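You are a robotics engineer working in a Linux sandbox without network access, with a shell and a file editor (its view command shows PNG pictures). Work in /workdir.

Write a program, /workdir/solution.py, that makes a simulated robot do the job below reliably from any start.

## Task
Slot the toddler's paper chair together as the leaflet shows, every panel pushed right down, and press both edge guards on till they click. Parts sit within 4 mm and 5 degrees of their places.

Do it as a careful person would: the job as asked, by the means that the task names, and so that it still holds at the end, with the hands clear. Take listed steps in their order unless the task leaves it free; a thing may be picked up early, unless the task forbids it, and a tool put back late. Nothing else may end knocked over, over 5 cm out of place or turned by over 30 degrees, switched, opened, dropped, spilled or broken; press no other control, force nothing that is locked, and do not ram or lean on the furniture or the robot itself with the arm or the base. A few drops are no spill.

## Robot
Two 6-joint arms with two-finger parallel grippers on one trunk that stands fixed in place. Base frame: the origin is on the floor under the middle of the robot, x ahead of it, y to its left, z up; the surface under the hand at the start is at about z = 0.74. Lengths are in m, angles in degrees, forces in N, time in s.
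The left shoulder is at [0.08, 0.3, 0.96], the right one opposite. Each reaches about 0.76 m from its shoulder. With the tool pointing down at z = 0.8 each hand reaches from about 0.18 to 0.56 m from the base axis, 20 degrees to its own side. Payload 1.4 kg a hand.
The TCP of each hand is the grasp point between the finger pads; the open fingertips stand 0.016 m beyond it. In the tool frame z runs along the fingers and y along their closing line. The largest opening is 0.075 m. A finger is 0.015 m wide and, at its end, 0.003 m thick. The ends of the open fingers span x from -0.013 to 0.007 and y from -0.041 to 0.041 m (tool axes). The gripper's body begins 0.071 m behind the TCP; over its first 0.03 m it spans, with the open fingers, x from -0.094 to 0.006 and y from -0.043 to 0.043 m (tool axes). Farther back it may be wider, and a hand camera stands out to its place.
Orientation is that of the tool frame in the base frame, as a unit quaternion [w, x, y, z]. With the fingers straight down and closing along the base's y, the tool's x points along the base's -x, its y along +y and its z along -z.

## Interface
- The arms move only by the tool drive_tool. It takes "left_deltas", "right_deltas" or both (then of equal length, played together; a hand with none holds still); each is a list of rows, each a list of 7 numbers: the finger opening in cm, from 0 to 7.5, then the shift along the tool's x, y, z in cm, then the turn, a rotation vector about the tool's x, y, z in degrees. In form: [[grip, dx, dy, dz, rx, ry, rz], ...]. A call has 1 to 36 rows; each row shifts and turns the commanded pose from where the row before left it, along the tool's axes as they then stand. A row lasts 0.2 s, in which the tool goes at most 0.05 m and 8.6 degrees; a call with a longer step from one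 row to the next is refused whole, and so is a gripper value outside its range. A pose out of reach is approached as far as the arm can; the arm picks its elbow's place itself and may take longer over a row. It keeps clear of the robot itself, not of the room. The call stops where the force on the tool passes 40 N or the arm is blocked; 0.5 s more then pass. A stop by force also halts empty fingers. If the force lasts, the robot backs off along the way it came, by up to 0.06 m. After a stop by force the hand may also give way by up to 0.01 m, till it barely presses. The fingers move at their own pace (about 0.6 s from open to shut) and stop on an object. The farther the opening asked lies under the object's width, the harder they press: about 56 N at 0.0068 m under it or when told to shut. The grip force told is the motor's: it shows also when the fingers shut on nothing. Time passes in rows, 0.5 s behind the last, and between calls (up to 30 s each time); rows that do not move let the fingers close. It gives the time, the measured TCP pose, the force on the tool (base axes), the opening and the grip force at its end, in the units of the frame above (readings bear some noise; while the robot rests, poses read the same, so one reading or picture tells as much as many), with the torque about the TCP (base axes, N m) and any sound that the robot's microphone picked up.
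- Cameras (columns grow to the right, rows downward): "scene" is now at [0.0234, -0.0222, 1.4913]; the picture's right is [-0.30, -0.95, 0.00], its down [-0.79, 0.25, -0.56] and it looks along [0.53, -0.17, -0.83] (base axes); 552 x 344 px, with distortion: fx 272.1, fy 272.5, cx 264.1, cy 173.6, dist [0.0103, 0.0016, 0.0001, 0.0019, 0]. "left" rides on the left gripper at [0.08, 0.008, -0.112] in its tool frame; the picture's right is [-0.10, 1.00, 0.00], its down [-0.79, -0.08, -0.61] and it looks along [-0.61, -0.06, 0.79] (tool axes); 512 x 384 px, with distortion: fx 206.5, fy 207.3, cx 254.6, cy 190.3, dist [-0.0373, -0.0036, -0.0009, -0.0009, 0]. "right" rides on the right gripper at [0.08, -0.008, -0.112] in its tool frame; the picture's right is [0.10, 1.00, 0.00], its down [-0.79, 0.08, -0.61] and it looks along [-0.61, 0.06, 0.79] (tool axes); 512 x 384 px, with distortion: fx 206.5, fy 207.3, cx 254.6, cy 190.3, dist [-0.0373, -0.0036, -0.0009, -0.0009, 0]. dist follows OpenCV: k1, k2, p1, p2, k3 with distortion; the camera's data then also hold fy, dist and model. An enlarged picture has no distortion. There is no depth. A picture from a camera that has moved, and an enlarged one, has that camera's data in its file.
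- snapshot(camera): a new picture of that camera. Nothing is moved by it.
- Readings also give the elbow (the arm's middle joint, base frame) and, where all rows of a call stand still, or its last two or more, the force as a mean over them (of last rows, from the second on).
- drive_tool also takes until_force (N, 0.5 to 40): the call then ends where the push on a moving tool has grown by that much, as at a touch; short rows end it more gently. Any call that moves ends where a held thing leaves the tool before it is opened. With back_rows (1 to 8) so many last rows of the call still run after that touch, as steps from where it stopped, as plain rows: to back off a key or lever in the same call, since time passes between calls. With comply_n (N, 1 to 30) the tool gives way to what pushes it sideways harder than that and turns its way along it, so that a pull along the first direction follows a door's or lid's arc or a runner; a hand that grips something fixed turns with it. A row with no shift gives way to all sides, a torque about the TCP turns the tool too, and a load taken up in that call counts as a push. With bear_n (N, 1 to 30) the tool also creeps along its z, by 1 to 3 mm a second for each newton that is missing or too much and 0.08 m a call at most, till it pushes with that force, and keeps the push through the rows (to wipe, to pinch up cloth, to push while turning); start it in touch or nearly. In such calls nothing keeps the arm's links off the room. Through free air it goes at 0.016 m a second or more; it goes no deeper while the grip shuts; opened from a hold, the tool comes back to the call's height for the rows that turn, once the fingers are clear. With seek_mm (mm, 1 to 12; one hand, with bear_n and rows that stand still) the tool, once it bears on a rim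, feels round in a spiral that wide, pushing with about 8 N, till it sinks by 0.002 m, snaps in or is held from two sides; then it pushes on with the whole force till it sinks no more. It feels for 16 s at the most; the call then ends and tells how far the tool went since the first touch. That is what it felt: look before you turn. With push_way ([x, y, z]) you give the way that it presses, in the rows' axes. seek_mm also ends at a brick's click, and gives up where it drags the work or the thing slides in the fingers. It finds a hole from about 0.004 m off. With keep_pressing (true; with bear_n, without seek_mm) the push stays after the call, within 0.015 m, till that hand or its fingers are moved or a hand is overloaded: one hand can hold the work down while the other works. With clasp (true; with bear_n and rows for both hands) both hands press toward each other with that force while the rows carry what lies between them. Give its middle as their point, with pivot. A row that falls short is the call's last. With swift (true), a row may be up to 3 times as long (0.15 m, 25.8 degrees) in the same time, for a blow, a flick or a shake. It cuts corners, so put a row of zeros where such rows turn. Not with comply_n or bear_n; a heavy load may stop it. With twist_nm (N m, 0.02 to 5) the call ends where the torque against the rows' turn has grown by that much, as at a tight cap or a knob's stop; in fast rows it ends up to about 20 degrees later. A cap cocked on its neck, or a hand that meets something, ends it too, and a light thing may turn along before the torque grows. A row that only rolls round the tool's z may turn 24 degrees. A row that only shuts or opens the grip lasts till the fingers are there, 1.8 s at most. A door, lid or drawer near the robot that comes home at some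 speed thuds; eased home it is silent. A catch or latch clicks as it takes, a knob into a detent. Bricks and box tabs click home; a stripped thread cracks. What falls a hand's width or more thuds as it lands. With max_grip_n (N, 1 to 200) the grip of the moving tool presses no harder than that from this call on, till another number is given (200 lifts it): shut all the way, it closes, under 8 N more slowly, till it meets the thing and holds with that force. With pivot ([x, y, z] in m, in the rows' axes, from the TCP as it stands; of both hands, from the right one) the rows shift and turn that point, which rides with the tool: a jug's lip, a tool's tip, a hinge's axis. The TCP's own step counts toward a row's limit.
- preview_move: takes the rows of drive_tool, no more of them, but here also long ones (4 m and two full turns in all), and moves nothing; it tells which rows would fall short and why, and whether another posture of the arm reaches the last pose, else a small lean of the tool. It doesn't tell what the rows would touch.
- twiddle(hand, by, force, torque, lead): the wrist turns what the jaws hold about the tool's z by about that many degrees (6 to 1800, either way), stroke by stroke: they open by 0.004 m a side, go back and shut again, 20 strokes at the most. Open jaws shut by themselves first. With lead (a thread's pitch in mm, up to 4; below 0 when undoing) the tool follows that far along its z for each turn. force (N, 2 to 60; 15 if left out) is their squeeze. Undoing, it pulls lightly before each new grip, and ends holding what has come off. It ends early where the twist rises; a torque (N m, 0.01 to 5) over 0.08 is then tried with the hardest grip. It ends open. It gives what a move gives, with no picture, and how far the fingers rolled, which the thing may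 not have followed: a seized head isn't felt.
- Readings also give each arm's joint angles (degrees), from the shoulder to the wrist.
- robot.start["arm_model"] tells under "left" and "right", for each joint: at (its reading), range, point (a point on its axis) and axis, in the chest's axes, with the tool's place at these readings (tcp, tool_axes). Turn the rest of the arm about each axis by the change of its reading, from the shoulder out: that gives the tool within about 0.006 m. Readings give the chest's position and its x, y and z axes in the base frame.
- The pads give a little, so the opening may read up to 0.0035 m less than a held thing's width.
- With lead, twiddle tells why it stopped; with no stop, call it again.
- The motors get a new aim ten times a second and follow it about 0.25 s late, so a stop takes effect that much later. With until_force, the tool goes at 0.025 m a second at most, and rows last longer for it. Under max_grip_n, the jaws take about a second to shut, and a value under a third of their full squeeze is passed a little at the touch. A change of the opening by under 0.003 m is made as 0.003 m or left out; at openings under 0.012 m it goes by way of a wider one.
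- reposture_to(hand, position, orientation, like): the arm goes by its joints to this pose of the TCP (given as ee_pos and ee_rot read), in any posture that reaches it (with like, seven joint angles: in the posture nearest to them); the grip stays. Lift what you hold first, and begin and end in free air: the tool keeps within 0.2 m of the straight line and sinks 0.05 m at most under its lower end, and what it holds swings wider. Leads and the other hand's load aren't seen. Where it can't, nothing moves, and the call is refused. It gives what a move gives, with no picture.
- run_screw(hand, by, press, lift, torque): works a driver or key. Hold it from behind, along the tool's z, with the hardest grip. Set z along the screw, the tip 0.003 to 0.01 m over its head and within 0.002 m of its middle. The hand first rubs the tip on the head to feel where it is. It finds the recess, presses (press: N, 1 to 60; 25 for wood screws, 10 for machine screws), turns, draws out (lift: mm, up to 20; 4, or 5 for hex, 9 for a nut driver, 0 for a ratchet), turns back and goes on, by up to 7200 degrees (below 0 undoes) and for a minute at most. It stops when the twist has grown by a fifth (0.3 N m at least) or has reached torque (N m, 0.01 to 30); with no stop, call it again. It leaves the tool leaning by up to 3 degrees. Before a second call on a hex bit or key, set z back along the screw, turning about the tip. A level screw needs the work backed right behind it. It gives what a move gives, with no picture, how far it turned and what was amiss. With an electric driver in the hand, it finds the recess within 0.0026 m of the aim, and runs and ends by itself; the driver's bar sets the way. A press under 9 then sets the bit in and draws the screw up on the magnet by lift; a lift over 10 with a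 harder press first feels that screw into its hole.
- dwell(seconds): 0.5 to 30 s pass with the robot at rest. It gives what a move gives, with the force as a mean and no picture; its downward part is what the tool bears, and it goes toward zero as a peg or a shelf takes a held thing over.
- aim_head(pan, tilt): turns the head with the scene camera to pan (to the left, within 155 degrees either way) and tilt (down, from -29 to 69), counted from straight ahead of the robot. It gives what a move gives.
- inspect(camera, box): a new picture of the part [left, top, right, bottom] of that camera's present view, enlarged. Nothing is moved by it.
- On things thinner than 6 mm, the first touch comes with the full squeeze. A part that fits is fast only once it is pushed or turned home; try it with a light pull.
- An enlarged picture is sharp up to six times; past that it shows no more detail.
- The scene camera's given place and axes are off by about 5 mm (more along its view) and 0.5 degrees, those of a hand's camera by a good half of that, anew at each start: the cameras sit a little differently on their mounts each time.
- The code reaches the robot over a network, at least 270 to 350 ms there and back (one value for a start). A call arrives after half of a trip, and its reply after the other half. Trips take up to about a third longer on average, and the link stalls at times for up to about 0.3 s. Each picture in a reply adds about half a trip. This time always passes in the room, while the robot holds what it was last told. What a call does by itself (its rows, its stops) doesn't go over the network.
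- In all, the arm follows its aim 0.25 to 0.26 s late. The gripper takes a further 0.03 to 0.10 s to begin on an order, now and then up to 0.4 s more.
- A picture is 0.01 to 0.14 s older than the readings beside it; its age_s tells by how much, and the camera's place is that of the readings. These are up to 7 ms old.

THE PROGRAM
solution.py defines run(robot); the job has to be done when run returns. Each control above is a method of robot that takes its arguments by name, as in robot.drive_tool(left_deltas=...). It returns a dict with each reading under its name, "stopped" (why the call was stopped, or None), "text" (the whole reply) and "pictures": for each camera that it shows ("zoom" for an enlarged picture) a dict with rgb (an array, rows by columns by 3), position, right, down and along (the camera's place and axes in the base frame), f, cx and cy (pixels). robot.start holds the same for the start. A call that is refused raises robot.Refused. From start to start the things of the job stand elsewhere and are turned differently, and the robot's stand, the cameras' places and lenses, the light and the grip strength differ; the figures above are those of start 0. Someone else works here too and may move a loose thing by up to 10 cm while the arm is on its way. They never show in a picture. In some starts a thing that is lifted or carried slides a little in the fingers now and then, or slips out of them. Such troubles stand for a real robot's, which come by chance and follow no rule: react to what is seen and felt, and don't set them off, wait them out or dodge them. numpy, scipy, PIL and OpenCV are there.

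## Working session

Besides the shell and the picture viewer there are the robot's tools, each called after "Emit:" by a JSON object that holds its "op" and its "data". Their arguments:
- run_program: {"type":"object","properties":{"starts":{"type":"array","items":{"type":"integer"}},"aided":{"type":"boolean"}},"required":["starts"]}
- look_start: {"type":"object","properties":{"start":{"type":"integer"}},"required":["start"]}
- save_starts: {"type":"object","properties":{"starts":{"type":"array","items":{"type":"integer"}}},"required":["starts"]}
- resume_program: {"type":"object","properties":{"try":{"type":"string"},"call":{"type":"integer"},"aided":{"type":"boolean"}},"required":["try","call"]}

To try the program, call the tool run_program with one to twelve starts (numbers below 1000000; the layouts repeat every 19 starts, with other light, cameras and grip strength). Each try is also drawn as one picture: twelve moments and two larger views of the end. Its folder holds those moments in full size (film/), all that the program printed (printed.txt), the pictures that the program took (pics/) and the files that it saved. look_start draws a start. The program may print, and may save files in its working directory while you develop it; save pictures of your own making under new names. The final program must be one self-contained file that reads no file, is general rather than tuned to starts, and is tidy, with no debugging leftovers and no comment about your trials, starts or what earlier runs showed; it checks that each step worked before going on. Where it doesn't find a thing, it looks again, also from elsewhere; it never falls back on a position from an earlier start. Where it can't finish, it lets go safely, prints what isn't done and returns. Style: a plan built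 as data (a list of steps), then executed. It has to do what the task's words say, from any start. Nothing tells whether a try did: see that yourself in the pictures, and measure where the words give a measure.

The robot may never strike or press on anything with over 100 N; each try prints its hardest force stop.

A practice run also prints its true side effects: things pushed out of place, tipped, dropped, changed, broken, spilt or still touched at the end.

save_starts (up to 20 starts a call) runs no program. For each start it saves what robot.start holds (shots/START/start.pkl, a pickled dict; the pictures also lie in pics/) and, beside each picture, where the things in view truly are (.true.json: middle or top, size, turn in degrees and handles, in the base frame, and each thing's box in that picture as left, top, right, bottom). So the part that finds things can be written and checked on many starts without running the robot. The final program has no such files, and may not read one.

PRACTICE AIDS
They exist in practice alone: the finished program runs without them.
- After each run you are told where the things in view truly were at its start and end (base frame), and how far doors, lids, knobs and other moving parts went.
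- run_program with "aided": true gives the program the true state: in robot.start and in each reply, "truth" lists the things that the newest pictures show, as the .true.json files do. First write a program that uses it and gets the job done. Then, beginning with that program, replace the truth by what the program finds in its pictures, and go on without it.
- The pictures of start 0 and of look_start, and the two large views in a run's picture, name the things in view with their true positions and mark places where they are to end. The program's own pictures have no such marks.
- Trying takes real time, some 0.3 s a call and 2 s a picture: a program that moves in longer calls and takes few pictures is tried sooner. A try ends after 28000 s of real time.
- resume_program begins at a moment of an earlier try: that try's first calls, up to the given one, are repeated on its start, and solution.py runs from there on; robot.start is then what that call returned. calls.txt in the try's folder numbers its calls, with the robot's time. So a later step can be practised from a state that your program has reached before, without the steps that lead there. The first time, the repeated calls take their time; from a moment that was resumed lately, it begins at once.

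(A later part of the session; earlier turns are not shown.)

```bash
cd /workdir/dev; cat src/65_grips.py
```

```text
# ---------------------------------------------------------------- grips

HALF_TURN = pose(Z * np.pi)
RACKED_SPREAD = spread([3, 1, 0.5], [1.5, 0.3, 0.4])
LOOSE_SPREAD = spread([4, 3, 1.5], [3, 0.4, 1.5])
Grip = collections.namedtuple("Grip", "T back width opening force cost")  # T and the way back are in the part's axes


class Kind:
    """How a kind of part is taken from above and slotted in (mm, N)."""

    def __init__(self, side, width, opening, depth, spots, catches=(), release=-1, force=200):
        self.side, self.spots, self.force = side, spots, force
        self.width, self.opening, self.depth, self.release = (v * MM for v in (width, opening, depth, release))
        self.catches = np.array(catches) * MM


KINDS = {BAR: Kind("left", 6, 26, 14, (-90, -76, -44, -30, -16, 16, 30, 44, 76, 90), (90, 45)),
         RIB: Kind("left", 6, 26, 14, (-75, -25, 25, 75), (70, 35)),
         SLAT: Kind("left", 6, 26, 14, range(-120, 121, 15)),
         CHANNEL: Kind("right", 48, 63, -3, range(-120, 121, 15), (47, 22), 15, 30)}
PINCHES = {  # other ways to hold a part: closing line, width, opening, and the x, y and z of spots between the fingers
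    BAR: [(X, 52, 56, (-30, 30), [0], (22, 38)), (Y, 6, 20, (-30, 30), [0], [40])],
    RIB: [(X, 34, 46, (-25, 25), [0], (18, 28)), (Y, 6, 20, (-25, 25), [0], [30])],
    SLAT: [(Z, 52, 66, range(-105, 106, 15), [0], [0]), (Y, 6, 20, (-75, -60, -45, 45, 60, 75), [0], [21])],
    CHANNEL: [(Z, 53, 67, (-90, -30, 30, 90), (-14, 14), [0])]}
EDGE_FORCE = 30


def raised(T, height):
    return shift(Z * height) @ T


def backed(T, distance):
    return T @ shift(-Z * distance)


def lean_of(part):
    return np.arctan2(part.T[2, 1], part.T[2, 2])


def righted(part, height):
    """In a part's axes: its pose if it were stood up straight about its middle line at some height."""
    return pose(-X * lean_of(part), Z * height) @ shift(-Z * height)


def tool_poses(T, grips, distance=0.0):
    """The tool's poses for these grips on a part at pose T, drawn back by a distance."""
    poses = np.array([grip.T for grip in grips])
    poses[:, :3, 3] += distance * np.array([grip.back for grip in grips])
    return T @ poses


def fitting(shape, grips):
    """Those grips at which the gripper's body and camera are clear of the part."""
    balls = hand_balls(0)
    balls = balls[balls[:, 2] < -0.07]
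    balls[-1, 3] += 0.015
    gaps = clearance(carried(tool_poses(np.eye(4), grips), balls), balls[:, 3], [Body("part", shape, np.eye(4))])
    return list(itertools.compress(grips, gaps > 4 * MM))


@functools.cache
def top_grips(shape):
    """Grips on a part's faces from above."""
    kind = KINDS[shape]
    return fitting(shape, [Grip(top_grip([spot * MM, 0, shape.hull[1, 2] - kind.depth], tilt * DEG, spin * DEG), Z,
                                kind.width, kind.opening, kind.force, abs(spot) / 40 + abs(tilt) / 25)
                           for spot, tilt, spin in itertools.product(kind.spots, range(-35, 61, 5), (0, 180))])


@functools.cache
def spare_grips(shape):
    """Grips from all round for a part that has fallen over: across its edges, on a tab, or on the very rim."""
    grips = []
    for line, width, opening, *spots in PINCHES[shape]:
        square = pose(np.c_[np.cross(line, np.roll(line, 1)), line, np.roll(line, 1)])
        for *spot, flip, turn, out in itertools.product(*spots, (0, 180), range(0, 360, 15), (7, 13)):
            T = shift(np.array(spot) * MM) @ square @ pose(Y * turn * DEG) @ pose(Z * flip * DEG)
            cost = abs(spot[0]) / 40 + 5 * abs(T[0, 2]) + out / 3 + 20 / (opening - width)
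            if abs(T[0, 2]) < 0.6:
                grips.append(Grip(backed(T, out * MM), -T[:3, 2], width * MM, opening * MM, EDGE_FORCE, cost))
    return fitting(shape, grips)


# ---------------------------------------------------------------- taking a part

def get_bearings(cell, hand, over):
    """Before a hand's first job: looks down on things from high above, to learn how far its readings are off."""
    if not hand.offsets.seen:
        cell.make_way(hand)
        x, y = min(over.T[0, 3], 0.48), over.T[1, 3]
        options = np.array(list(itertools.product((0, 0.04, 0.08, 0.12), (0, 0.04), (0, 10, 20, 30))))
        poses = np.array([top_grip([x - back, y, 0.96 + up], tilt * DEG) for back, up, tilt in options])
        q, room = hand.offsets.reading(poses)
        ease = np.minimum(room, hand.room(q, cell.obstacles(hand), hand_balls(0.075)) / MM - 30)
        hand.travel(poses[(ease.clip(None, 5) - options @ [20, 20, 0.08]).argmax()])
        cell.observe(hand, over.corners())


def look(cell, hand, points, loose=(), detail=None):
    """Looks with a hand's own camera and the head's, and makes sure that the parts in question are there."""
    views = cell.observe(hand, points, loose, detail)
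    for part in [part for part, _ in loose] + ([hand.load] if hand.load else []):
        share, count = agreement(views, [part], cell.things)
        ends, end_count = agreement(views, [part], cell.things, ends_only=True)
        slid = part.shape is CHANNEL and not part.on and end_count >= 8 and ends < 0.5
        if share < (0.4 if part is hand.load else 0.5) or count < 8 or slid:
            part.on = part.on if part.on in cell.hands else None
            raise Unclear(f"the {part.name} is not where it was")


def close_in(hand, goal, look_anew, within=3 * MM):
    """Looks and corrects till the tool truly stands at the pose that goal() gives."""
    lever = max(0.04, hand.load.shape.hull[1, 0]) if hand.load else 0.14
    for _ in range(4):
        look_anew()
        off = np.linalg.norm(twist(hand.where(), goal()) * [1, 1, 1, lever, lever, lever])
        if off > within:
            hand.straight(goal())
        hand.settle(goal(), within / 3)
        if off < 2 * within:
            return
    raise Trouble(f"the {hand.side} hand does not come to rest in its place")


def reach_for(hand, part, T):
    """Takes the open fingers round a part, or back again if they do not get there freely."""
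    start = hand.where()
    way = (T - start)[:3, 3]
    if hand.straight(T, until_force=12) or (T - hand.where())[:3, 3] @ unit(way) > 0.009:
        hand.straight(start)
        raise Trouble(f"the {hand.side} hand met something on its way to the {part.name}")
    hand.settle(T, 1.5 * MM)


def close_on(hand, part, grip):
    """Shuts the fingers on a part, and returns its pose in the tool. They centre it, and square it if it is thin."""
    hold, hand.last_grip = inverse(hand.where()) @ part.T, grip
    if abs(hand.grip(0, max_grip_n=grip.force) - grip.width + MM) > 3.6 * MM:
        hand.grip(grip.opening)
        raise Trouble(f"the {hand.side} hand did not close on the {part.name}")
    if grip.width < 0.02:
        across = hold[:3, abs(hold[1, :3]).argmax()]
        hold = pose(np.cross(across, Y * np.sign(across[1]))) @ hold
    return shift(-Y * apply(hold, grip.T[:3, 3])[1]) @ hold


def approach(cell, hand, part, grip):
    """Brings a hand by sight to its grip on a part."""
    if part.on:
        play = RACKED_SPREAD if part.on is cell.stand else spread(2, 0.8)
    else:
        play = ON_TABLE if part is cell.frame else LOOSE_SPREAD
    within = np.clip((grip.opening - grip.width) / 3, 2 * MM, 5 * MM)

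    def before(distance):
        return tool_poses(part.T, [grip], distance)[0]

    def look_anew():
        look(cell, hand, part.corners(), [(part, play)])

    hand.travel(before(0.056 + 0.025 * hand.offsets.doubt(before(0))), grip.opening)
    close_in(hand, lambda: before(0.046), look_anew, within)
    reach_for(hand, part, before(0))
    if not part.on:
        look_anew()
        hand.settle(before(0), within)


def grasp(cell, hand, part, grip):
    approach(cell, hand, part, grip)
    return close_on(hand, part, grip)


def pick_up(cell, hand, part, grip):
    hand.take(part, grasp(cell, hand, part, grip))
    hand.straight(raised(hand.where(), 0.1), 0.15)
    cell.observe(hand, part.corners())


def let_go(hand, on, by=0.012):
    part = hand.load
    hand.load, part.on = None, on
    hand.grip(min(0.075, hand.tells("opening") + by))


# ---------------------------------------------------------------- passing a part from hand to hand

def fingertip_gaps(cell, part, grips):
    """For grips of one opening: how near (mm) the open fingertips come to anything on their way."""
    balls = hand_balls(grips[0].opening)
    tips = balls[balls[:, 2] > -0.03]
    return np.min([clearance(carried(tool_poses(part.T, grips, distance), tips), tips[:, 3], cell.fixtures(), 0.004)
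                   for distance in (0, 0.005, 0.012, 0.025)], axis=0) / MM


def takeable(cell, hand, part, grips):
    """Those grips with which a hand can pick a part up; the tighter they are, the more they cost."""
    obstacles, result = cell.fixtures(part), []
    for opening, group in itertools.groupby(grips, lambda grip: grip.opening):
        some = list(group)
        poses = tool_poses(part.T, some)
        ease = hand.ease((poses, opening, obstacles), (tool_poses(part.T, some, 0.065), opening, obstacles),
                         (raised(poses, 0.1), opening, []))
        result += [grip._replace(cost=grip.cost + 2 * max(0, 9 - e) + 2 * (4 - gap))
                   for grip, e, gap in zip(some, ease, fingertip_gaps(cell, part, some)) if e > 3 and gap > -0.7]
    return result


def prop_up(cell, hand, panel):
    """Pushes the foot of a panel toward the neighbour that it leans on, so that its top rises clear of that."""
    lean, (foot, top) = lean_of(panel), panel.shape.hull[:, 2]
    plumb, side = righted(panel, foot), np.sign(lean)
    pushes = takeable(cell, hand, panel, [
        Grip(plumb @ top_grip([spot * MM, side * 0.011, foot + 0.012], tilt * DEG, spin), plumb[:3, 2], 0, 0, 0, abs(spot) / 10)
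        for spot, tilt, spin in itertools.product(range(-60, 61, 15), range(-30, 41, 10), (0, np.pi))])
    if pushes:
        approach(cell, hand, panel, min(pushes, key=lambda push: push.cost))
        stroke = 0.006 + (top - foot - 0.016) * (np.tan(abs(lean)) - 0.3)
        hand.straight(shift(-side * stroke * (panel.T @ plumb)[:3, 1]) @ hand.where(), 0.03)
        hand.straight(raised(hand.where(), 0.07))


def grip_pairs(firsts, seconds):
    """Pairs of grips that two hands can have on one part, the cheapest first, each with the gap between the hands."""
    balls, pairs = hand_balls(seconds[0].opening), []
    takers = np.hstack([carried(tool_poses(np.eye(4), seconds, distance), balls) for distance in (0, 0.06)])
    for first in firsts:
        giver = [Body("hand", shape, tool_poses(np.eye(4), [first], distance)[0])
                 for shape in (hand_shape(first.opening), CAMERA_BOOM) for distance in (0, 0.045)]
        gaps = clearance(takers, np.tile(balls[:, 3], 2), giver)
        pairs += [(first, second, gap) for second, gap in zip(seconds, gaps) if gap > 0.012]
    return sorted(pairs, key=lambda pair: pair[0].cost + pair[1].cost + max(0, 33 - pair[2] / MM) / 2)


def plan_hand_over(cell, giver, part, seconds):
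    """The giver's grip on a part, one of the second grips for the other hand, and the part's pose in the air."""
    taker, obstacles = cell.other(giver), cell.fixtures(part)
    if giver.load:
        firsts = [giver.last_grip._replace(T=inverse(giver.hold))]
    else:
        firsts = takeable(cell, giver, part, top_grips(part.shape) + ([] if part.on else spare_grips(part.shape)))
    pairs = grip_pairs(firsts, seconds)[:300] if seconds else []
    level = np.array([pose(Z * yaw * DEG, at) for *at, yaw in itertools.product(
        np.arange(0.3, 0.55, 0.04), np.arange(-0.12, 0.2, 0.06), (0.97, 1.0, 1.06, 1.12), range(0, 360, 15))])
    for roll in (0, 45, -45, 90, -90):
        places, rooms = level @ pose(X * roll * DEG), {}
        places = places[clearance(carried(places, part.shape.corners), np.zeros(8), obstacles) > 0.03]
        far = np.linalg.norm(places[:, :3, 3] - apply(cell.frame.T, [-0.06, 0, 0.28]), axis=1)
        for first, second, gap in pairs:
            for hand, grip in ((giver, first), (taker, second)):
                if id(grip) not in rooms:
                    rooms[id(grip)] = np.minimum(*(hand.arm.solve(tool_poses(places, [grip], d))[1] for d in (0, 0.06)))
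            room = np.minimum(rooms[id(first)], rooms[id(second)]).clip(None, 15)
            for place in places[np.argsort(15 * far - room - 99 * (room > 9))[:min(12, (room > 9).sum())]]:
                giving, q = (place @ first.T)[None], taker.offsets.reading(tool_poses(place, [second]))[0]
                if (clearance(carried(place[None], part.shape.balls), part.shape.balls[:, 3], obstacles)[0] > 0.025
                        and giver.ease((giving, first.opening, obstacles))[0] > 8
                        and taker.ease(*((tool_poses(place, [second], d), second.opening, obstacles) for d in (0, 0.06)))[0] > 8
                        and taker.room(q, giver.bodies_at(*giving), hand_balls(second.opening))[0] > min(0.025, gap - 0.008)):
                    print("   meeting", roll, round(heading(place) / DEG), place[:3, 3].round(2), "first", (first.T[:3, 3] / MM).round(), first.T[:3, 2].round(2), round(first.cost, 1), "second", (second.T[:3, 3] / MM).round(), second.T[:3, 2].round(2), round(gap / MM))
                    return first, second, place
    raise Trouble(f"no way is found to pass the {part.name} from hand to hand")


def hand_over(cell, giver, part, seconds):
    """Picks a part up with one hand and passes it to the other, which takes it with one of these grips."""
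    taker = cell.other(giver)
    get_bearings(cell, taker, cell.frame)
    get_bearings(cell, giver, part.on or part)
    cell.make_way(giver)
    try:
        first, second, meeting = plan_hand_over(cell, giver, part, seconds)
    except Trouble:
        if not part.on and part.shape is not CHANNEL and 20 * DEG < abs(lean_of(part)) < 50 * DEG:
            prop_up(cell, giver, part)
        raise
    if not giver.load:
        pick_up(cell, giver, part, first)
    giver.travel(meeting @ inverse(giver.hold))
    cell.observe(giver, part.corners())
    hold = grasp(cell, taker, part, second)
    let_go(giver, None, first.opening - first.width + MM)
    taker.take(part, hold)
    giver.straight(shift(part.T[:3, :3] @ first.back * 0.045) @ giver.where())
```

```bash
cd /workdir/dev; cat src/70_panels.py src/75_slats.py src/90_run.py
```

```text
# ---------------------------------------------------------------- slotting parts in from above

ALONG, ACROSS = 0, 1
SEATED_SPREAD = spread([1.2, 0.8, 5], [1.0, 1.5, 0.3])


def slotting_ease(cell, hand, part, place, grips):
    """For the two ways round in which a part fits its place, and for each grip: how easily a hand gets it there."""
    kind, obstacles = KINDS[part.shape], cell.fixtures(part)
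    return np.array([hand.ease((raised(poses, kind.release), kind.width + 0.012, obstacles),
                               (raised(poses, kind.catches[0] + 0.025), kind.width, obstacles))
                     for poses in (tool_poses(cell.frame.T @ way, grips) for way in (place, place @ HALF_TURN))])


def plan_top_grip(cell, part, place):
    """The best grip for taking a part and slotting it in, and its ease."""
    kind, grips = KINDS[part.shape], top_grips(part.shape)
    hand, plumb = getattr(cell, kind.side), righted(part, part.shape.hull[1, 2])
    if 3 * DEG < abs(lean_of(part)) < 20 * DEG:
        grips = grips + [grip._replace(T=plumb @ grip.T, back=part.T[2, :3], cost=grip.cost + 3) for grip in grips]
    poses = tool_poses(part.T, grips)
    ease = hand.ease((poses, kind.opening, cell.fixtures(part)), (raised(poses, 0.1), kind.opening, []))
    if not part.on and part.shape is not CHANNEL:
        ease[fingertip_gaps(cell, part, grips) < 1] = -99
    grips, ease = list(itertools.compress(grips, ease > -3)), ease[ease > -3]
    if not grips:
        return -99, None
    ease = np.minimum(ease, slotting_ease(cell, hand, part, place, grips).max(0))
    k = np.where(ease > 4, ease - 0.7 * np.array([grip.cost for grip in grips]), ease - 4).argmax()
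    return ease[k], grips[k]


def post_watcher(cell, hand, spot, busy=()):
    """Takes an idle hand to where its camera looks across the chair at a spot in it, clear of the busy bodies."""
    if np.array_equal(hand.watching, spot):
        return
    random, count, target = np.random.default_rng(0), 5000, apply(cell.frame.T, spot)
    aside = random.uniform((-0.15, 0.13, 0.02), (0.03, 0.42, 0.22), (count, 3)) * [1, hand.arm.sign, 1]
    eyes, distances = apply(cell.frame.T, spot + aside), np.linalg.norm(aside, axis=1)
    sights = unit(target - eyes)
    rays = unit(hand.camera.rays(random.uniform((0.22, 0.15), (0.78, 0.3), (count, 2)) * hand.camera.size))
    turns = (Rotation.from_rotvec(sights * random.uniform(-np.pi, np.pi, (count, 1)))
             * Rotation.from_rotvec(unit(np.cross(rays, sights)) * np.arccos((rays * sights).sum(1, keepdims=True))))
    poses = np.tile(np.eye(4), (count, 1, 1))
    poses[:, :3, :3], poses[:, :3, 3] = turns.as_matrix(), eyes - turns.apply(hand.camera.T[:3, 3])
    q, room = hand.offsets.reading(poses)
    costs = (7 * abs(aside[:, 0]) / distances + 8 * distances + 3 * abs(aside[:, 2] / distances - 0.45)
             + 0.5 * np.linalg.norm(q - hand.joints(), axis=1) + 100 * (room < 6))
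    best = np.argsort(costs)[:min(300, (room >= 6).sum())]
    if len(best):
        best = best[hand.room(q[best], [*cell.obstacles(hand), *busy], hand_balls(hand.opening)) > 0.035][:20]
    if not len(best):
        raise Trouble(f"the {hand.side} hand finds no place to watch from")
    posts = apply(cell.frame.T, [(spot[0], y, spot[2]) for y in (-0.14, -0.1, 0.1, 0.14)])
    beside = apply(cell.frame.T, spot + np.outer((-0.017, 0.017), X))
    landmarks = apply(cell.frame.T, FRAME.middle[FRAME.middle[:, 2] > SEAT * MM])
    for k in best:
        own = hand.bodies(q[k])
        shown = hand.camera.holds(hand.camera.project(apply(inverse(poses[k]), landmarks)))
        costs[k] += (8 * hidden(beside, eyes[k], [*busy]).mean() + 2 * hidden(posts, cell.wide.T[:3, 3], own).sum()
                     - 3 * (shown & ~hidden(landmarks, eyes[k], [own[0], *busy])).mean())
    k = best[costs[best].argmin()]
    print("   watch", hand.side, (aside[k] / MM).round(), (q[k] / DEG).round(), round(costs[k], 1), len(best))
    hand.travel(q[k])
    hand.watching = spot


def holding(cell, hand, place, height=0.0):
    """The tool pose at which a hand holds its load so high above a place in the chair."""
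    return raised(cell.frame.T @ place @ inverse(hand.hold), height)


def lower_in(cell, hand, place, catches, release, look_anew, within=3 * MM):
    """Lowers the held part into its slots in stages, to release above its place.

    catches are the heights at which it can come down on a rim, each with the axis along which it is then likely off.
    There it is lifted a little, looked at and tried beside that spot.
    """
    part, beside, top = hand.load, np.zeros(3), catches[0][0]

    def above(height):
        return holding(cell, hand, place @ shift(beside), height)

    def lower(height):
        hand.straight(above(height), onward=True)
        print("   lowered", round(height / MM), (twist(cell.frame.T @ place, part.T) * [1e3, 1e3, 1e3, 57, 57, 57]).round(1))
        return twist(cell.frame.T @ place @ shift(beside), part.T)[:3]

    def passes(catch):
        goal = max(catch - 0.014, release)
        if hand.where()[2, 3] > above(catch + 0.009)[2, 3] and np.linalg.norm(lower(catch + 0.006)[:2]) > within / 2.5:
            lower(catch + 0.003)
        return any(lower(goal)[2] < max(goal + 0.004, catch - 0.007) for _ in range(2))

    hand.travel(shift(-cell.frame.T[:3, 0] * 0.01) @ above(top + 0.03 + 0.015 * hand.offsets.doubt(above(top))))
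    close_in(hand, lambda: above(top + 0.014), look_anew, within)
    if part.shape is CHANNEL:  # the fingertips come down on its neighbours
        release = max(release, CHANNEL.hull[1, 2] - apply(inverse(hand.hold), FINGER_OUTLINE)[:, 2].min() + MM)
    for catch, axis in catches:
        nudges = iter((0, 1, -1, 2, -2))
        while not passes(catch):
            hand.straight(above(catch + 0.014))
            nudge = next(nudges, None)
            if nudge is None:
                hand.straight(above(top + 0.02))
                raise Trouble(f"the {part.name} does not go into its slots")
            look_anew()
            beside[axis] = nudge * within
            hand.settle(above(catch + 0.014), within / 3)
    if catches[-1][0] - 0.014 > release + MM:
        lower(release)


def height_off(cell, part, place):
    """How far a part stands above or below its place, at its middle or halfway to an end."""
    points = part.shape.corners * [0.5, 0, 0]
    return abs(apply(part.T, points) - apply(cell.frame.T @ place, points))[:, 2].max()


def look_at_seat(cell, hand, part, place):
    """Finds a part that was let go at a place. Returns the share of its edges that agree."""
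    views = cell.observe(hand, around(cell, part))
    return match(Freedom([part], part.T, SEATED_SPREAD), views, [part], cell.things, (0.3, 1, 3), 0.8)


def press_down(cell, part, place):
    """Presses with closed fingers on the top of a part, toward its higher end. Returns the hand that did it."""
    options = list(itertools.product((0, 25, 75, 100), (-20, -10, 0, 10, 20, 30, 65, 75, 85), (90, -90)))
    top, end = part.shape.hull[1, 2], np.sign(part.T[2, 0]) or 1
    best_spot = 100 if abs(part.T[2, 0]) > DEG else 0
    touches = np.array([top_grip([end * spot * MM, 0, top], tilt * DEG, spin * DEG)
                        @ shift([0.002, 0, -0.015] if tilt < 45 else [-0.005, 0, -0.007]) for spot, tilt, spin in options])
    poses, costs = part.T @ touches, np.array([abs(tilt) / 30 + abs(spot - best_spot) / 40 for spot, tilt, _ in options])
    ease = np.array([hand.ease((raised(poses, 0.04), 0, []), (poses, 0, cell.fixtures(part))) for hand in cell.hands])
    h, k = np.unravel_index((ease - costs * (ease > 4) - 8 * (ease <= 4)).argmax(), ease.shape)
    if ease[h, k] < 0:
        raise Trouble(f"the top of the {part.name} cannot be reached")
    hand, touch = cell.hands[h], inverse(cell.frame.T) @ poses[k]
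    cell.make_way(hand)
    hand.travel(raised(poses[k], 0.04), 0)
    close_in(hand, lambda: raised(cell.frame.T @ touch, 0.02), lambda: look(cell, hand, around(cell, part)))
    for height in (0.008, -0.006):
        hand.straight(raised(cell.frame.T @ touch, height), onward=True)
    hand.push(-8 * Z)
    hand.withdraw(Z * 0.045)
    return hand


def see_home(cell, hand, part, place, find=look_at_seat, mend=press_down):
    """Makes sure that a part is right down in its slots."""
    for _ in range(4):
        part.T = cell.frame.T @ place
        share = find(cell, hand, part, place)
        print("   seated", round(share, 2), (twist(cell.frame.T @ place, part.T) * [1e3, 1e3, 1e3, 57, 57, 57]).round(1))
        if share < 0.5:
            part.on = None
            raise Unclear(f"the {part.name} is not seen in its place")
        if height_off(cell, part, place) < 3.2 * MM:
            return
        hand = mend(cell, part, place)
    raise Trouble(f"the {part.name} does not go right down")


def fetch(cell, name, place):
    """Gets the handiest part of this name into a hand, by its top. One that has fallen over goes by both hands."""
    hand = cell.holder() or getattr(cell, KINDS[SHAPES[name]].side)
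    part = hand.load
    if not part:
        parts = cell.waiting(name)
        cell.make_way(hand)
        get_bearings(cell, hand, parts[0].on or parts[len(parts) // 2])
        (ease, grip), part = max(((plan_top_grip(cell, part, place), part) for part in parts),
                                 key=lambda option: min(option[0][0], 6) + 100 * option[1].T[1, 3])
        if ease >= (0 if part.on or part.shape is CHANNEL and abs(lean_of(part)) < 30 * DEG else 4):
            print("   grip", round(ease), round(grip.T[0, 3] / MM), round(np.arcsin(grip.T[0, 2]) / DEG), round(np.arcsin(grip.T[1, 2]) / DEG))
            pick_up(cell, hand, part, grip)
    if not hand.load or hand.last_grip.back[2] < 0.9:
        grips = top_grips(part.shape)
        ease = slotting_ease(cell, cell.other(hand), part, place, grips).max(0)
        hand_over(cell, hand, part, [grip._replace(cost=grip.cost + 12 - e) for grip, e in zip(grips, ease) if e > 2])
        hand.park()


def slot_in(cell, name, place):
    """Lowers a cross bar, rib or channel into its slots."""
    kind = KINDS[SHAPES[name]]
    hand = getattr(cell, kind.side)
    if not cell.placed(name, place):
        fetch(cell, name, place)
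        hand = cell.holder()
        part, grip = hand.load, hand.last_grip._replace(T=inverse(hand.hold))
        way = (place, place @ HALF_TURN)[slotting_ease(cell, hand, part, place, [grip]).argmax()]
        lower_in(cell, hand, way, list(zip(kind.catches, (ACROSS, ALONG))), kind.release,
                 lambda: look(cell, hand, around(cell, part)))
        let_go(hand, cell.frame)
        part.T = cell.frame.T @ place
        hand.straight(raised(hand.where(), 0.055))
    see_home(cell, hand, cell.placed(name, place), place)


def around(cell, part):
    """Points that the scene camera should take in to show a part and the chair under it."""
    seat = list(itertools.product((-0.148, 0.148), (-0.125, 0.125), [SEAT * MM - 0.04]))
    return np.vstack([part.corners(), apply(cell.frame.T, seat)])


def cube_round(point, reach=0.03):
    return point + reach * np.array(list(itertools.product((-1, 1), repeat=3)))


def in_chair(x, y, z, turn=0):
    return pose(Z * turn * DEG, np.array([x, y, z]) * MM)


# ---------------------------------------------------------------- back slats

SLAT_WIDTH = 0.052
SLAT_NOTCH = 0.016
SLAT_RELEASE = 0.019
HELD_SLAT_SPREAD = spread(4, [1, 1, 1])
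SEATED_SLAT_SPREAD = spread([2.5, 0.5, 3], [0.7, 0.8, 0.15])
SLAT_SEATS = [np.eye(4), *(shift([s * 0.005, 0, SLAT_NOTCH]) for s in (-1, 1)),  # home, beside its notches, one end up
              *(pose(Y * s * SLAT_NOTCH / 0.24, Z * SLAT_NOTCH / 2) for s in (-1, 1))]


def slat_stroke(place):
    """How far above its place a slat is clear of its slots."""
    step_top = max(box[1, 2] for box in FRAME.boxes if abs(box[1, 0] - place[0, 3] + 4 * MM) < MM)
    return step_top + SLAT_WIDTH / 2 - place[2, 3]


def plan_edge_grips(cell, slat, place, pitch=5):
    """How easily the right hand gets a slat to its place, and its best grips for that, across the long edges.

    The fingers point only a little down, or the slat may topple between them.
    """
    grips = []
    for spot, swing in itertools.product(range(-30, 31, 15), range(-30, 31, 10)):
        T = backed(pose(Z * swing * DEG, X * spot * MM) @ pose(-X * (90 + pitch) * DEG) @ HALF_TURN, 0.004)
        grips.append(Grip(T, -T[:3, 2], SLAT_WIDTH, 0.075, EDGE_FORCE, abs(spot) / 15 + abs(swing) / 8))
    poses, obstacles = tool_poses(cell.frame.T @ place, grips), cell.fixtures(slat)
    lowest = raised(poses, SLAT_RELEASE + 0.006)  # the lower finger may come close to what is under it
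    ease = cell.right.ease((lowest, SLAT_WIDTH + 0.006, obstacles),
                           (backed(lowest, 0.03), SLAT_WIDTH + 0.006, obstacles),
                           (raised(poses, slat_stroke(place) + 0.025), SLAT_WIDTH, obstacles))
    costs = np.array([grip.cost for grip in grips]) + 2 * (12 - ease)
    order = np.argsort(costs)
    return ease[order[0]], [grips[k]._replace(cost=costs[k]) for k in order[:8] if costs[k] < costs.min() + 5]


def slot_mouth(place):
    """The middle of the upper end of a slat's left slot."""
    return np.array([place[0, 3], SIDE_Y * MM, place[2, 3] + slat_stroke(place) - SLAT_WIDTH / 2])


def watch_slat(cell, slat, place, sigma, guesses):
    """Measures a slat from beyond its left end. Returns the share of its edges that agree."""
    mouth = apply(cell.frame.T, slot_mouth(place))
    detail = np.vstack([slat.corners(), cube_round(mouth)])
    return cell.measure(cell.left, slat, sigma, around(cell, slat), detail, guesses)


def find_seated_slat(cell, _, slat, place):
    if cell.left.watching is None:
        cell.make_way(cell.left)
    post_watcher(cell, cell.left, slot_mouth(place))
    return watch_slat(cell, slat, place, SEATED_SLAT_SPREAD, SLAT_SEATS)


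def watch_held_slat(cell, slat, place):
    if watch_slat(cell, slat, place, HELD_SLAT_SPREAD, SLAT_SEATS[:1]) < 0.55:
        raise Unclear(f"the {slat.name} is not seen over its slots")


def draw_out(hand):
    """Draws the lower finger from under a slat. It sinks meanwhile, so that it cannot bind and drag the chair along."""
    T = hand.where()
    back = -unit(T[:3, 2] * [1, 1, 0])
    hand.straight(shift(0.016 * back - 0.004 * Z) @ T, 0.03, onward=True)
    print("   drawn", ((hand.where() - T)[:3, 3] / MM).round(1), round(-np.arcsin(T[2, 2]) / DEG))
    hand.straight(shift(0.012 * back) @ backed(hand.where(), 0.03), 0.05, onward=True)


def release_slat(cell, slat, place):
    """Shifts a slat in its slots till it stands over its notches, and lets it drop into them."""
    hand = cell.right
    for _ in range(3):
        watch_held_slat(cell, slat, place)
        off = twist(cell.frame.T @ place, slat.T)
        print("   over notches", (off * [1e3, 1e3, 1e3, 57, 57, 57]).round(1))
        if abs(off[0]) < 1.5 * MM:
            break
        hand.settle(shift(-off[0] * slat.T[:3, 0] + max(0, SLAT_RELEASE - off[2]) * Z) @ hand.where())
    let_go(hand, cell.frame, 0.004)
    slat.T = cell.frame.T @ place
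    hand.opening += 0.003
    draw_out(hand)


def lower_slat(cell, slat, place):
    """Lowers a slat by its edges till the slots guide it, while the left hand watches."""
    hand, stroke = cell.right, slat_stroke(place)
    busy = hand.bodies_at(holding(cell, hand, place, stroke + 0.04), holding(cell, hand, place))
    post_watcher(cell, cell.left, slot_mouth(place), busy)
    lower_in(cell, hand, place, [(stroke, ALONG), (stroke - SLAT_NOTCH, ACROSS)], SLAT_RELEASE,
             lambda: watch_held_slat(cell, slat, place))
    release_slat(cell, slat, place)


def mend_slat(cell, slat, place):
    """Presses a slat down; one that sits beside its notches is taken by the edges again and moved over them."""
    off, hand, balls = twist(cell.frame.T @ place, slat.T), cell.right, hand_balls(cell.right.opening)
    if clearance(carried(hand.where()[None], balls), balls[:, 3], [slat])[0] < 0.01:
        draw_out(hand)
        return hand
    if off[2] < SLAT_NOTCH - 0.004:
        return press_down(cell, slat, place)
    grip = plan_edge_grips(cell, slat, place, pitch=15)[1][0]
    hand.take(slat, grasp(cell, hand, slat, grip._replace(opening=SLAT_WIDTH + 0.012)))
    hand.settle(raised(hand.where(), 0.004))
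    release_slat(cell, slat, place)
    return hand


def slot_slat(cell, name, place):
    """Brings a back slat to its slots by way of both hands."""
    if not cell.placed(name, place):
        slat = cell.waiting(name)[0]
        if not cell.right.load:
            ease, grips = plan_edge_grips(cell, slat, place)
            print("   edge grip", round(ease, 1))
            if ease < 0:
                raise Trouble(f"the place of the {name} cannot be reached")
            if slat.on is not cell.stand:
                grips += [grip._replace(T=HALF_TURN @ grip.T, back=HALF_TURN[:3, :3] @ grip.back) for grip in grips]
            hand_over(cell, cell.left, slat, grips)
        if cell.right.hold[2, 1] < 0:
            cell.right.take(slat, cell.right.hold @ HALF_TURN)
        lower_slat(cell, slat, place)
    see_home(cell, cell.left, cell.placed(name, place), place, find_seated_slat, mend_slat)


# ---------------------------------------------------------------- the plan

def check_chair(cell, *_):
    """With the hands clear, looks whether every part that shows is still in its place."""
    for hand in cell.hands:
        hand.park()
    cell.survey()
    for step in PLAN[1:-1]:
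        part = cell.placed(step.part, step.place)
        if part.shape in (BAR, RIB):
            continue
        view, before = cell.head_view(part.corners()), part.T
        share = match(Freedom([part], part.T, spread([1, 1, 2], 0.6)), [view], [part], cell.things, (0.3, 1), 0.8)
        print("   checked", step.part, round(share, 2), (twist(before, part.T) * [1e3, 1e3, 1e3, 57, 57, 57]).round(1))
        if share < 0.45:
            raise Unclear(f"the {step.part} is not seen in its place")


Step = collections.namedtuple("Step", "part do place")
TRIES = 5
PLAN = [
    Step("frame", bring_frame_near, None),
    Step("rear bar", slot_in, in_chair(BAR_X[1], 0, 109, 90)),
    Step("front bar", slot_in, in_chair(BAR_X[0], 0, 109, 90)),
    Step("right rib", slot_in, in_chair(-33.5, RIB_Y[0], 119)),
    Step("middle rib", slot_in, in_chair(-33.5, RIB_Y[1], 119)),
    Step("left rib", slot_in, in_chair(-33.5, RIB_Y[2], 119)),
    *(Step("channel", slot_in, in_chair(x, 0, 133.5, 90)) for x in CHANNEL_X),
    *(Step(f"{colour} slat", slot_slat, in_chair(x, 0, foot + 10, -90))
      for colour, x, foot in zip(("green", "yellow", "red"), SLAT_X, SLAT_FOOT)),
    *(Step("guard", put_guard_on, in_chair(131.5, y, 340.5)) for y in (-SIDE_Y, SIDE_Y)),
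    Step("whole chair", check_chair, None),
]


def step_back(cell):
    """Takes the hands out of the way: upward, but backward from astride a slat."""
    for hand in cell.hands:
        if not hand.parked() and hand.watching is None:
            T = hand.where()
            way = -T[:3, 2] if abs(T[2, 1]) > 0.7 and not hand.load else Z
            ways = [way * d for d in (0.02, 0.04, 0.06) if hand.offsets.reading(shift(way * d) @ T)[1][0] > 1]
            if ways:
                hand.withdraw(ways[-1], until_force=20)
    for hand in sorted(cell.hands, key=lambda hand: hand.watching is None):
        hand.park()


def set_aside(cell, hand):
    """Puts what a hand still holds down on a free part of the table."""
    part = hand.load
    places = np.array([pose(Z * yaw * DEG, [x, y, 0]) @ pose(rest[:3, :3]) for rest in (RESTS[0], part.T) for x, y, yaw in itertools.product(
        np.arange(0.26, 0.6, 0.04), np.arange(-0.6, 0.6, 0.04), range(0, 360, 30))])
    places[:, 2, 3] = TABLE_TOP + 0.015 - carried(places, part.shape.corners)[..., 2].min(1)
    obstacles, poses = cell.fixtures(part), places @ inverse(hand.hold)
    ease = np.minimum(hand.ease((poses, hand.width + 0.012, obstacles)),
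                      clearance(carried(places, part.shape.balls), part.shape.balls[:, 3], obstacles) / MM)
    if ease.max() < 0:
        raise Trouble(f"no free place is found for the {part.name}")
    hand.travel(raised(poses[ease.argmax()], 0.02))
    hand.straight(raised(poses[ease.argmax()], -0.015), until_force=8)
    let_go(hand, None)


def carry_out(cell, step):
    """Does a step; after a trouble, steps back, finds everything anew and tries again."""
    for attempt in range(TRIES):
        try:
            if attempt:
                step_back(cell)
                cell.survey()
            step.do(cell, step.part, step.place)
            return True
        except (Trouble, ValueError) as trouble:
            print(f"{step.part}: {trouble}")
    return False


def give_up(cell, steps):
    for hand in cell.hands:
        with contextlib.suppress(Trouble, ValueError):
            step_back(cell)
            if hand.load:
                set_aside(cell, hand)
                step_back(cell)
    print("Not done:", ", ".join(step.part for step in steps))


def run(robot):
    cell = Cell(robot)
    cell.open_view()
    for index, step in enumerate(PLAN):
        if not carry_out(cell, step):
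            return give_up(cell, PLAN[index:])
    print("The chair is slotted together and both guards have clicked on.")
```

```bash
cd /workdir/dev; cat src/80_guards.py src/85_frame.py
```

```text
# ---------------------------------------------------------------- edge guards

RESTS = [pose(X * roll * DEG, Z * height * MM) for roll, height in ((0, 8.5), (90, 6.5), (-90, 6.5), (180, 8.5))]
LYING_SPREAD = spread(2.5, 3)
SIDEWAYS_SPREAD = spread([3, 0.3, 3], [0.3, 1.5, 0.3])
GUARD_DEPTH = 0.012
CLICK_FORCES = (26, 33, 40, 48)


def floor_under(cell, view, pixel):
    """The height of seat, stand or table, whichever a small thing at this pixel lies on."""
    for body, height, half in ((cell.frame, SEAT_TOP, (0.135, 0.15)), (cell.stand, PLATE, STAND.hull[1, :2])):
        floor = TABLE_TOP + height * MM
        local = apply(inverse(body.T), view.on_level(pixel, floor + 0.008)[0])
        seated = body is cell.stand or any(part.shape is CHANNEL for part in cell.group(body))
        if seated and (abs(local[:2]) < half).all():
            return floor
    return TABLE_TOP


def green_spots(cell, view):
    """The pixels of each green patch that no known thing accounts for, largest first."""
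    mask = (view.colour_map("green") > 0.4).astype(np.uint8)
    for body in cell.things:
        if body.colour == "green":
            outline = cv2.convexHull(view.project(body.corners()).astype(np.int32))
            cv2.fillConvexPoly(mask, outline, 0)
            cv2.polylines(mask, [outline], True, 0, 5)
    count, labels = cv2.connectedComponents(cv2.morphologyEx(mask, cv2.MORPH_OPEN, np.ones((2, 2), np.uint8)))
    spots = [np.argwhere(labels == k)[:, ::-1] for k in range(1, count)]
    return sorted((s for s in spots if 60 < len(s) * (850 / view.f) ** 2 < 2500), key=len, reverse=True)


def guard_faces(T, eye, rays):
    """For each ray, a number for the face of a guard that it meets; 0 for none."""
    start, rays = apply(inverse(T), eye), (rays @ T[:3, :3])[:, None] + 1e-9
    ends = (GUARD.boxes[:, 0] - start) / rays, (GUARD.boxes[:, 1] - start) / rays
    entries = np.minimum(*ends)
    depths = np.where(entries.max(2) < np.maximum(*ends).min(2), entries.max(2), 9)
    index, box = np.arange(len(rays)), depths.argmin(1)
    axis = entries[index, box].argmax(1)
    inner = abs(start[axis] + depths[index, box] * rays[index, 0, axis]) < GUARD.hull[1, axis] - MM
    return (depths[index, box] < 9) * (1 + axis + 3 * inner)


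def seam_lead(view, T):
    """For a guard on its side: how much plainer a seam shows next to its closed edge, where it belongs, than opposite."""
    across = np.outer((1, -1), np.arange(3.25, 6.1, 0.25))[..., None, None] * Z
    points = apply(T, (across + np.linspace(-14, 14, 29)[:, None] * X + Y * 6.3 * T[2, 1]) * MM)
    tones = cv2.remap(view.tones[..., 1], view.project(points).reshape(-1, 29, 2).astype(np.float32), None, cv2.INTER_LINEAR)
    tones = tones.mean(1).reshape(2, -1)
    closed, opened = abs(2 * tones[:, 3:-3] - tones[:, 6:] - tones[:, :-6]).max(1)
    return (closed - opened) * abs(T[2, 1])


def fit_guard(cell, view, spot):
    """The pose of a guard, on any of its faces at about a spot, that best explains the picture; and how well, up to 1."""
    outline = view.project(apply(spot, np.array(list(itertools.product((-25, 25), (-14, 14), (0, 19)))) * MM))
    pixels = np.argwhere(cv2.fillConvexPoly(np.zeros(view.size[::-1]), cv2.convexHull(outline.astype(np.int32)), 1))[:, ::-1]
    pixels, eye = pixels[::len(pixels) // 4000 + 1], view.T[:3, 3]
    others = [body for body in cell.things + view.covers if body.on or body.shape is not GUARD]
    pixels = pixels[~hidden(view.on_level(pixels, spot[2, 3] + 0.017), eye, others)]
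    red, tone, _ = view.tones[pixels[:, 1], pixels[:, 0]].T
    green, rays = np.clip((tone - red - 0.2) / 0.15, 0, 1), view.rays(pixels)

    def merit(T):
        faces = guard_faces(T, eye, rays)
        means = np.bincount(faces, green * tone, 7) / (np.bincount(faces, green, 7) + 1e-6)
        means[4:] = means[4:].clip(None, means[1:4].max() - 0.4)
        alike = np.exp(-((tone - means[faces]) / 0.3) ** 2)
        return (green * (faces > 0) * alike).sum() / (np.maximum(green, faces > 0).sum() + 1e-6)

    fits = []
    for rest, swing in itertools.product(RESTS, (-15, 15)):
        T = spot @ pose(Z * swing * DEG)
        best = merit(T @ rest)
        for size in (3, 3, 3, 1.5, 1.5, 1.5, 0.7, 0.7, 0.3):
            for step in np.vstack([np.diag(spread(size, 3 * size))[[0, 1, 5]] * sign for sign in (1, -1)]):
                value = merit(moved(T, step) @ rest)
                if value > best:
                    best, T = value, moved(T, step)
        fits.append((best + 4 * np.clip(seam_lead(view, T @ rest), -0.03, 0), T @ rest))
    print("   fits", np.round([max(a[0], b[0]) for a, b in zip(fits[::2], fits[1::2])], 2))
    return max(fits, key=lambda fit: fit[0])


def spot_of(cell, view, patch):
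    """The place and direction of a small long patch, on what it lies on."""
    floor = floor_under(cell, view, patch.mean(0))
    points = view.on_level(patch, floor + 0.01)[:, :2]
    along = np.linalg.eigh(np.cov(points.T))[1][:, 1]
    return pose(Z * np.arctan2(along[1], along[0]), [*points.mean(0), floor])


def find_guards(cell):
    """Finds the guards that lie loose, first at the stand's front, then farther round."""
    cell.things = [b for b in cell.things if b.on or b.shape is not GUARD]
    for body, x, half in ((cell.stand, -0.1, 0.13), (cell.frame, 0, 0.25), (cell.stand, 0, 0.28)):
        square = apply(body.T, list(itertools.product((x - half, x + half), (-half, half), [0])))
        view = cell.head_view(square)
        for patch in green_spots(cell, view)[:4]:
            close = cell.head_view(view.on_level(patch, TABLE_TOP))
            for spot in [spot_of(cell, close, patch) for patch in green_spots(cell, close)[:2]]:
                merit, T = fit_guard(cell, close, spot)
                print("   guard", round(merit, 2), T[:3, 3].round(3), round(heading(T) / DEG), T[2, :3].round(1))
                if merit > 0.72:
                    cell.things.append(Body("guard", GUARD, T, "green"))
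            if sum(b.shape is GUARD for b in cell.things) >= 2:
                return cell.waiting("guard")
    return cell.waiting("guard")


def guard_grips():
    """Tool poses on a guard by its sides or ends, the openings that they need, and what each costs."""
    options = list(itertools.product((0, 180, 90, -90), range(-180, 180, 10)))
    grips = np.array([backed(top_grip([0, 0, 0], tilt * DEG, spin * DEG), 0.011) for spin, tilt in options])
    return grips, np.array([0.013 if spin in (0, 180) else 0.036 for spin, _ in options])


def clear_of(floor, poses, gap=1.5 * MM):
    """Tool poses raised where the fingers would come closer to a floor than gap."""
    poses = np.array(poses).reshape(-1, 4, 4)
    poses[:, 2, 3] += (floor + gap - carried(poses, FINGER_OUTLINE)[..., 2].min(1)).clip(0, 0.008)
    return poses


def bottom_of(T):
    return apply(T, GUARD.corners)[:, 2].min()


def plan_guard_move(cell, guard, place):
    """The next move on the easiest way of a guard to its post: hand, grip, width, and where to set it down.

    It may have to be stood on the seat and taken anew, to turn it over or to reach the post.
    """
    grips, widths = guard_grips()
    spots = [(x, y) for x in (-115, -60) for y in (-90, -30, 30, 90)]
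    rests = [guard.T, *(cell.frame.T @ place @ way for way in (np.eye(4), HALF_TURN))]
    rests += [cell.frame.T @ in_chair(x, y, SEAT_TOP, yaw) @ rest
              for (x, y), yaw, rest in itertools.product(spots, range(0, 360, 20), RESTS[:3]) if x < -100 or yaw % 60 == 0]
    poses = np.array([clear_of(bottom_of(T), T @ grips) for T in rests])
    obstacles, costs = cell.fixtures(guard), np.full((2, len(rests), len(grips)), np.inf)
    for (h, hand), width in itertools.product(enumerate(cell.hands), set(widths)):
        some = poses[:, widths == width].reshape(-1, 4, 4)
        ease = hand.ease((raised(some, 0.035), width + 0.024, []), (some, width + 0.024, obstacles)).reshape(len(rests), -1)
        costs[h][:, widths == width] = np.where(ease > 2, 6 / ease.clip(2, 9) + (width > 0.02) * 0.2, np.inf)
    for h, post, g in zip(*np.nonzero(np.isfinite(costs[:, 1:3]))):
        hand = cell.hands[h]
        q = hand.offsets.reading(poses[1 + post, g])[0][0]
        costs[h, 1 + post, g] += 25 * np.linalg.norm(twist(*hand.arm.forward([q, hand.leaning(q, -10 * Z)])[0])[:3])
    to_go = np.full(len(rests), np.inf)
    to_go[1:3] = 0
    for _ in range(3):
        onward = costs + to_go[:, None]
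        whole = costs + onward.min(1, keepdims=True) + 1
        to_go[3:] = whole.min((0, 2))[3:]
    h, g = np.unravel_index(whole[:, 0].argmin(), (2, len(grips)))
    if guard.on:
        h, g = cell.hands.index(guard.on), np.einsum("nij,ji->n", grips[:, :3, :3], guard.on.hold[:3, :3]).argmax()
    rest = 1 + onward[h, 1:, g].argmin()
    if not np.isfinite(onward[h, rest, g] if guard.on else whole[h, 0, g]):
        raise Trouble("no way is found to bring a guard to its post")
    return cell.hands[h], grips[g], widths[g], inverse(cell.frame.T) @ rests[rest]


def look_at_guard(cell, hand, guard):
    middle = guard.T[:3, 3]
    look(cell, hand, cube_round(middle, 0.08), [] if hand.load else [(guard, LYING_SPREAD)], cube_round(middle))


def take_guard(cell, hand, guard, grip, width):
    def at_guard(height=0.0):
        return raised(clear_of(bottom_of(guard.T), raised(guard.T @ grip, -0.002))[0], height)

    hand.travel(at_guard(0.04), width + 0.024)
    close_in(hand, lambda: at_guard(0.028), lambda: look_at_guard(cell, hand, guard), 4 * MM)
    reach_for(hand, guard, at_guard())
    hand.take(guard, close_on(hand, guard, Grip(grip, Z, width, width + 0.024, 200, 0)))
    hand.straight(raised(hand.where(), 0.04))


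def set_guard_down(cell, hand, guard, rest):
    def at_rest(height=0.0):
        return raised(clear_of(bottom_of(cell.frame.T @ rest), cell.frame.T @ rest @ inverse(hand.hold))[0], height)

    hand.travel(at_rest(0.035))
    with contextlib.suppress(Unclear):
        close_in(hand, lambda: at_rest(0.02), lambda: look_at_guard(cell, hand, guard), 6 * MM)
    hand.straight(at_rest(-0.002), until_force=8)
    let_go(hand, None, 0.02)
    hand.straight(raised(hand.where(), 0.035))


def watch_guard(cell, watcher, guard):
    middle = guard.T[:3, 3]
    if cell.measure(watcher, guard, SIDEWAYS_SPREAD, cube_round(middle, 0.08), cube_round(middle, 0.04)) < 0.45:
        raise Unclear("the guard is not seen over its post")


def click_guard_on(cell, hand, guard, place):
    """Sets the held guard on its post while the other hand watches, and pushes ever harder till it clicks."""
    watcher = cell.other(hand)

    def above(height):
        return holding(cell, hand, place, height)

    def look_anew():
        look_at_guard(cell, hand, guard)
        watch_guard(cell, watcher, guard)

    def centre():
        for within in (1.8, 1.8, 2.2, 3):
            watch_guard(cell, watcher, guard)
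            tell("on")
            along, _, up = twist(cell.frame.T @ place, guard.T)[:3]
            if abs(along) < within * MM and up < 0.007:
                return
            for height in (0.006, 0.005, 0):
                hand.straight(above(height), onward=True)
        raise Trouble("the guard does not sit on its post")

    def tell(*what):
        print("   press", *what, (twist(cell.frame.T @ place, guard.T) * [1e3, 1e3, 1e3, 57, 57, 57]).round(1), hand.tells("contact_force"), cell.heard)

    cell.heard = ""
    post_watcher(cell, watcher, place[:3, 3], hand.bodies_at(above(0.06), above(0)))
    lower_in(cell, hand, place, [(GUARD_DEPTH, ACROSS)], 0.001, look_anew, 1.5 * MM)
    for force in CLICK_FORCES:
        centre()
        hand.push(force * cell.frame.T[:3, :3] @ [-0.05, -0.07 * np.sign(place[1, 3]), -1])
        tell(force)
        if "snap" in cell.heard or "click" in cell.heard:
            let_go(hand, cell.frame, 0.02)
            guard.T = cell.frame.T @ place
            return hand.withdraw(Z * 0.035)
    raise Trouble("the guard does not click")


def choose_guard(cell, place):
    """The guard in a hand, or else the nearest one that can be brought to a post; and its next move."""
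    if cell.holder():
        return cell.holder().load, plan_guard_move(cell, cell.holder().load, place)
    for hand in cell.hands:
        hand.park()
    for guard in sorted(find_guards(cell), key=lambda guard: np.linalg.norm((guard.T - cell.frame.T @ place)[1:3, 3])):
        with contextlib.suppress(Trouble):
            return guard, plan_guard_move(cell, guard, place)
    raise Trouble("no guard can be brought to its post")


def put_guard_on(cell, _, place):
    """Brings a guard to a post, by way of the seat where need be, and presses it on."""
    for _ in range(6):
        if cell.placed("guard", place):
            return
        guard, (hand, grip, width, rest) = choose_guard(cell, place)
        print("   move", hand.side, width, grip[:3, 2].round(2), rest[:3, 3].round(3), round(heading(rest) / DEG), rest[2, :3].round())
        if not hand.load:
            take_guard(cell, hand, guard, grip, width)
        if rest[2, 3] > 0.3:
            click_guard_on(cell, hand, guard, rest)
        else:
            set_guard_down(cell, hand, guard, rest)
    raise Trouble("the guard does not get to its post")


# ---------------------------------------------------------------- pulling the frame within reach

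FOOTPRINT = np.array([(x, y, 5) for x in np.linspace(-148, 148, 16) for y in (-SIDE_Y - 3, SIDE_Y + 3)]) * MM


def step_ease(cell, step):
    """How easily a step can be done with the frame where it is now."""
    if step.do is put_guard_on:
        grips, widths = guard_grips()
        poses = cell.frame.T @ step.place @ grips[widths < 0.02]
        return max(hand.ease((raised(poses, 0.03), 0.03, []), (poses, 0.03, cell.fixtures())).max() for hand in cell.hands)
    parts = cell.waiting(step.part)
    if step.do is slot_slat:
        return plan_edge_grips(cell, parts[0], step.place)[0]
    things = cell.things
    part = sorted(parts, key=lambda part: part.T[1, 3])[-1 if step.place[0, 3] < -0.1 else 0]
    cell.things = [b for b in things if b is part or not b.on]
    ease = plan_top_grip(cell, part, step.place)[0]
    cell.things = things
    return ease


def best_frame_pose(cell, steps):
    """The nearest pose, with a free way to it, at which the frame is well within reach for all steps; None if it is now."""
    home, steps = cell.frame.T, list(steps)
    neighbours = [b for b in cell.fixtures(cell.frame) if b is not TABLE]

    def gap(poses):
        points = carried(poses, np.vstack([FOOTPRINT, FOOTPRINT + Z * 0.035]))
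        return clearance(points, np.zeros(points.shape[1]), neighbours)

    moves = np.array(list(itertools.product(range(0, -140, -15), range(-45, 46, 15), [0], [0], [0], range(-28, 29, 4))))
    costs = np.hypot(moves[:, 0], moves[:, 1]) / 40 + abs(moves[:, 5]) / 12
    moves = moves * spread(1, 1)
    ways = np.min([gap(np.array([moved(home, move * share) for move in moves])) for share in (0.3, 0.65, 1)], axis=0)
    free = ways >= min(0.014, gap(home[None])[0] - 2 * MM)
    best = -np.inf, None
    for cost, move in sorted(zip(costs[free], moves[free]), key=lambda option: option[0]):
        cell.frame.T, merit = moved(home, move), 10 - cost
        for step in steps[:]:
            if merit <= best[0]:
                break
            ease = step_ease(cell, step) - cost + 3 * (not cost)
            if ease < merit:
                merit = ease
                steps.sort(key=lambda other: other is not step)
        if merit > best[0]:
            best = merit, cell.frame.T if cost else None
    cell.frame.T = home
    print("   frame", round(best[0], 1), best[1] is not None and (twist(home, best[1]) * [1e3, 1e3, 1e3, 57, 57, 57]).round())
    return best[1]


def drag_frame(cell, goal):
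    """Takes the frame by the top edge of a side and slides it over the table."""
    options = list(itertools.product((-58.5, -8.5), range(-20, 61, 10), (0, 180)))
    choices = []
    for hand in cell.hands:
        grips = np.array([top_grip(np.array([x, hand.arm.sign * SIDE_Y, SEAT - 8]) * MM, tilt * DEG, spin * DEG)
                          for x, tilt, spin in options])
        others = cell.fixtures(cell.frame)
        ease = hand.ease((raised(cell.frame.T @ grips, 0.075), 0.026, []), (cell.frame.T @ grips, 0.026, cell.fixtures()),
                         (goal @ grips, 0.026, others))
        choices += [(e - abs(tilt - 20) / 20 + x / 50, hand, grip) for e, grip, (x, tilt, _) in zip(ease, grips, options)]
    _, hand, grip = max(choices, key=lambda choice: choice[0])
    cell.make_way(hand)
    get_bearings(cell, hand, cell.frame)
    start = cell.frame.T
    grasp(cell, hand, cell.frame, Grip(grip, Z, 0.006, 0.026, 200, 0))
    hand.straight(goal @ inverse(start) @ hand.offsets.true(hand.aim())[0][0], until_force=20)
    hand.grip(0.026)
    cell.frame.T = goal
    hand.straight(raised(hand.where(), 0.05))
    hand.park()
    cell.survey()


def bring_frame_near(cell, *_):
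    """Looks the table over, and draws the frame nearer if some place in it is out of reach."""
    if not cell.beyond:
        cell.survey()
    for _ in range(3):
        goal = best_frame_pose(cell, [step for step in PLAN if step.place is not None])
        if goal is None:
            return
        drag_frame(cell, goal)
        print("   dragged", (twist(goal, cell.frame.T) * [1e3, 1e3, 1e3, 57, 57, 57]).round())
```

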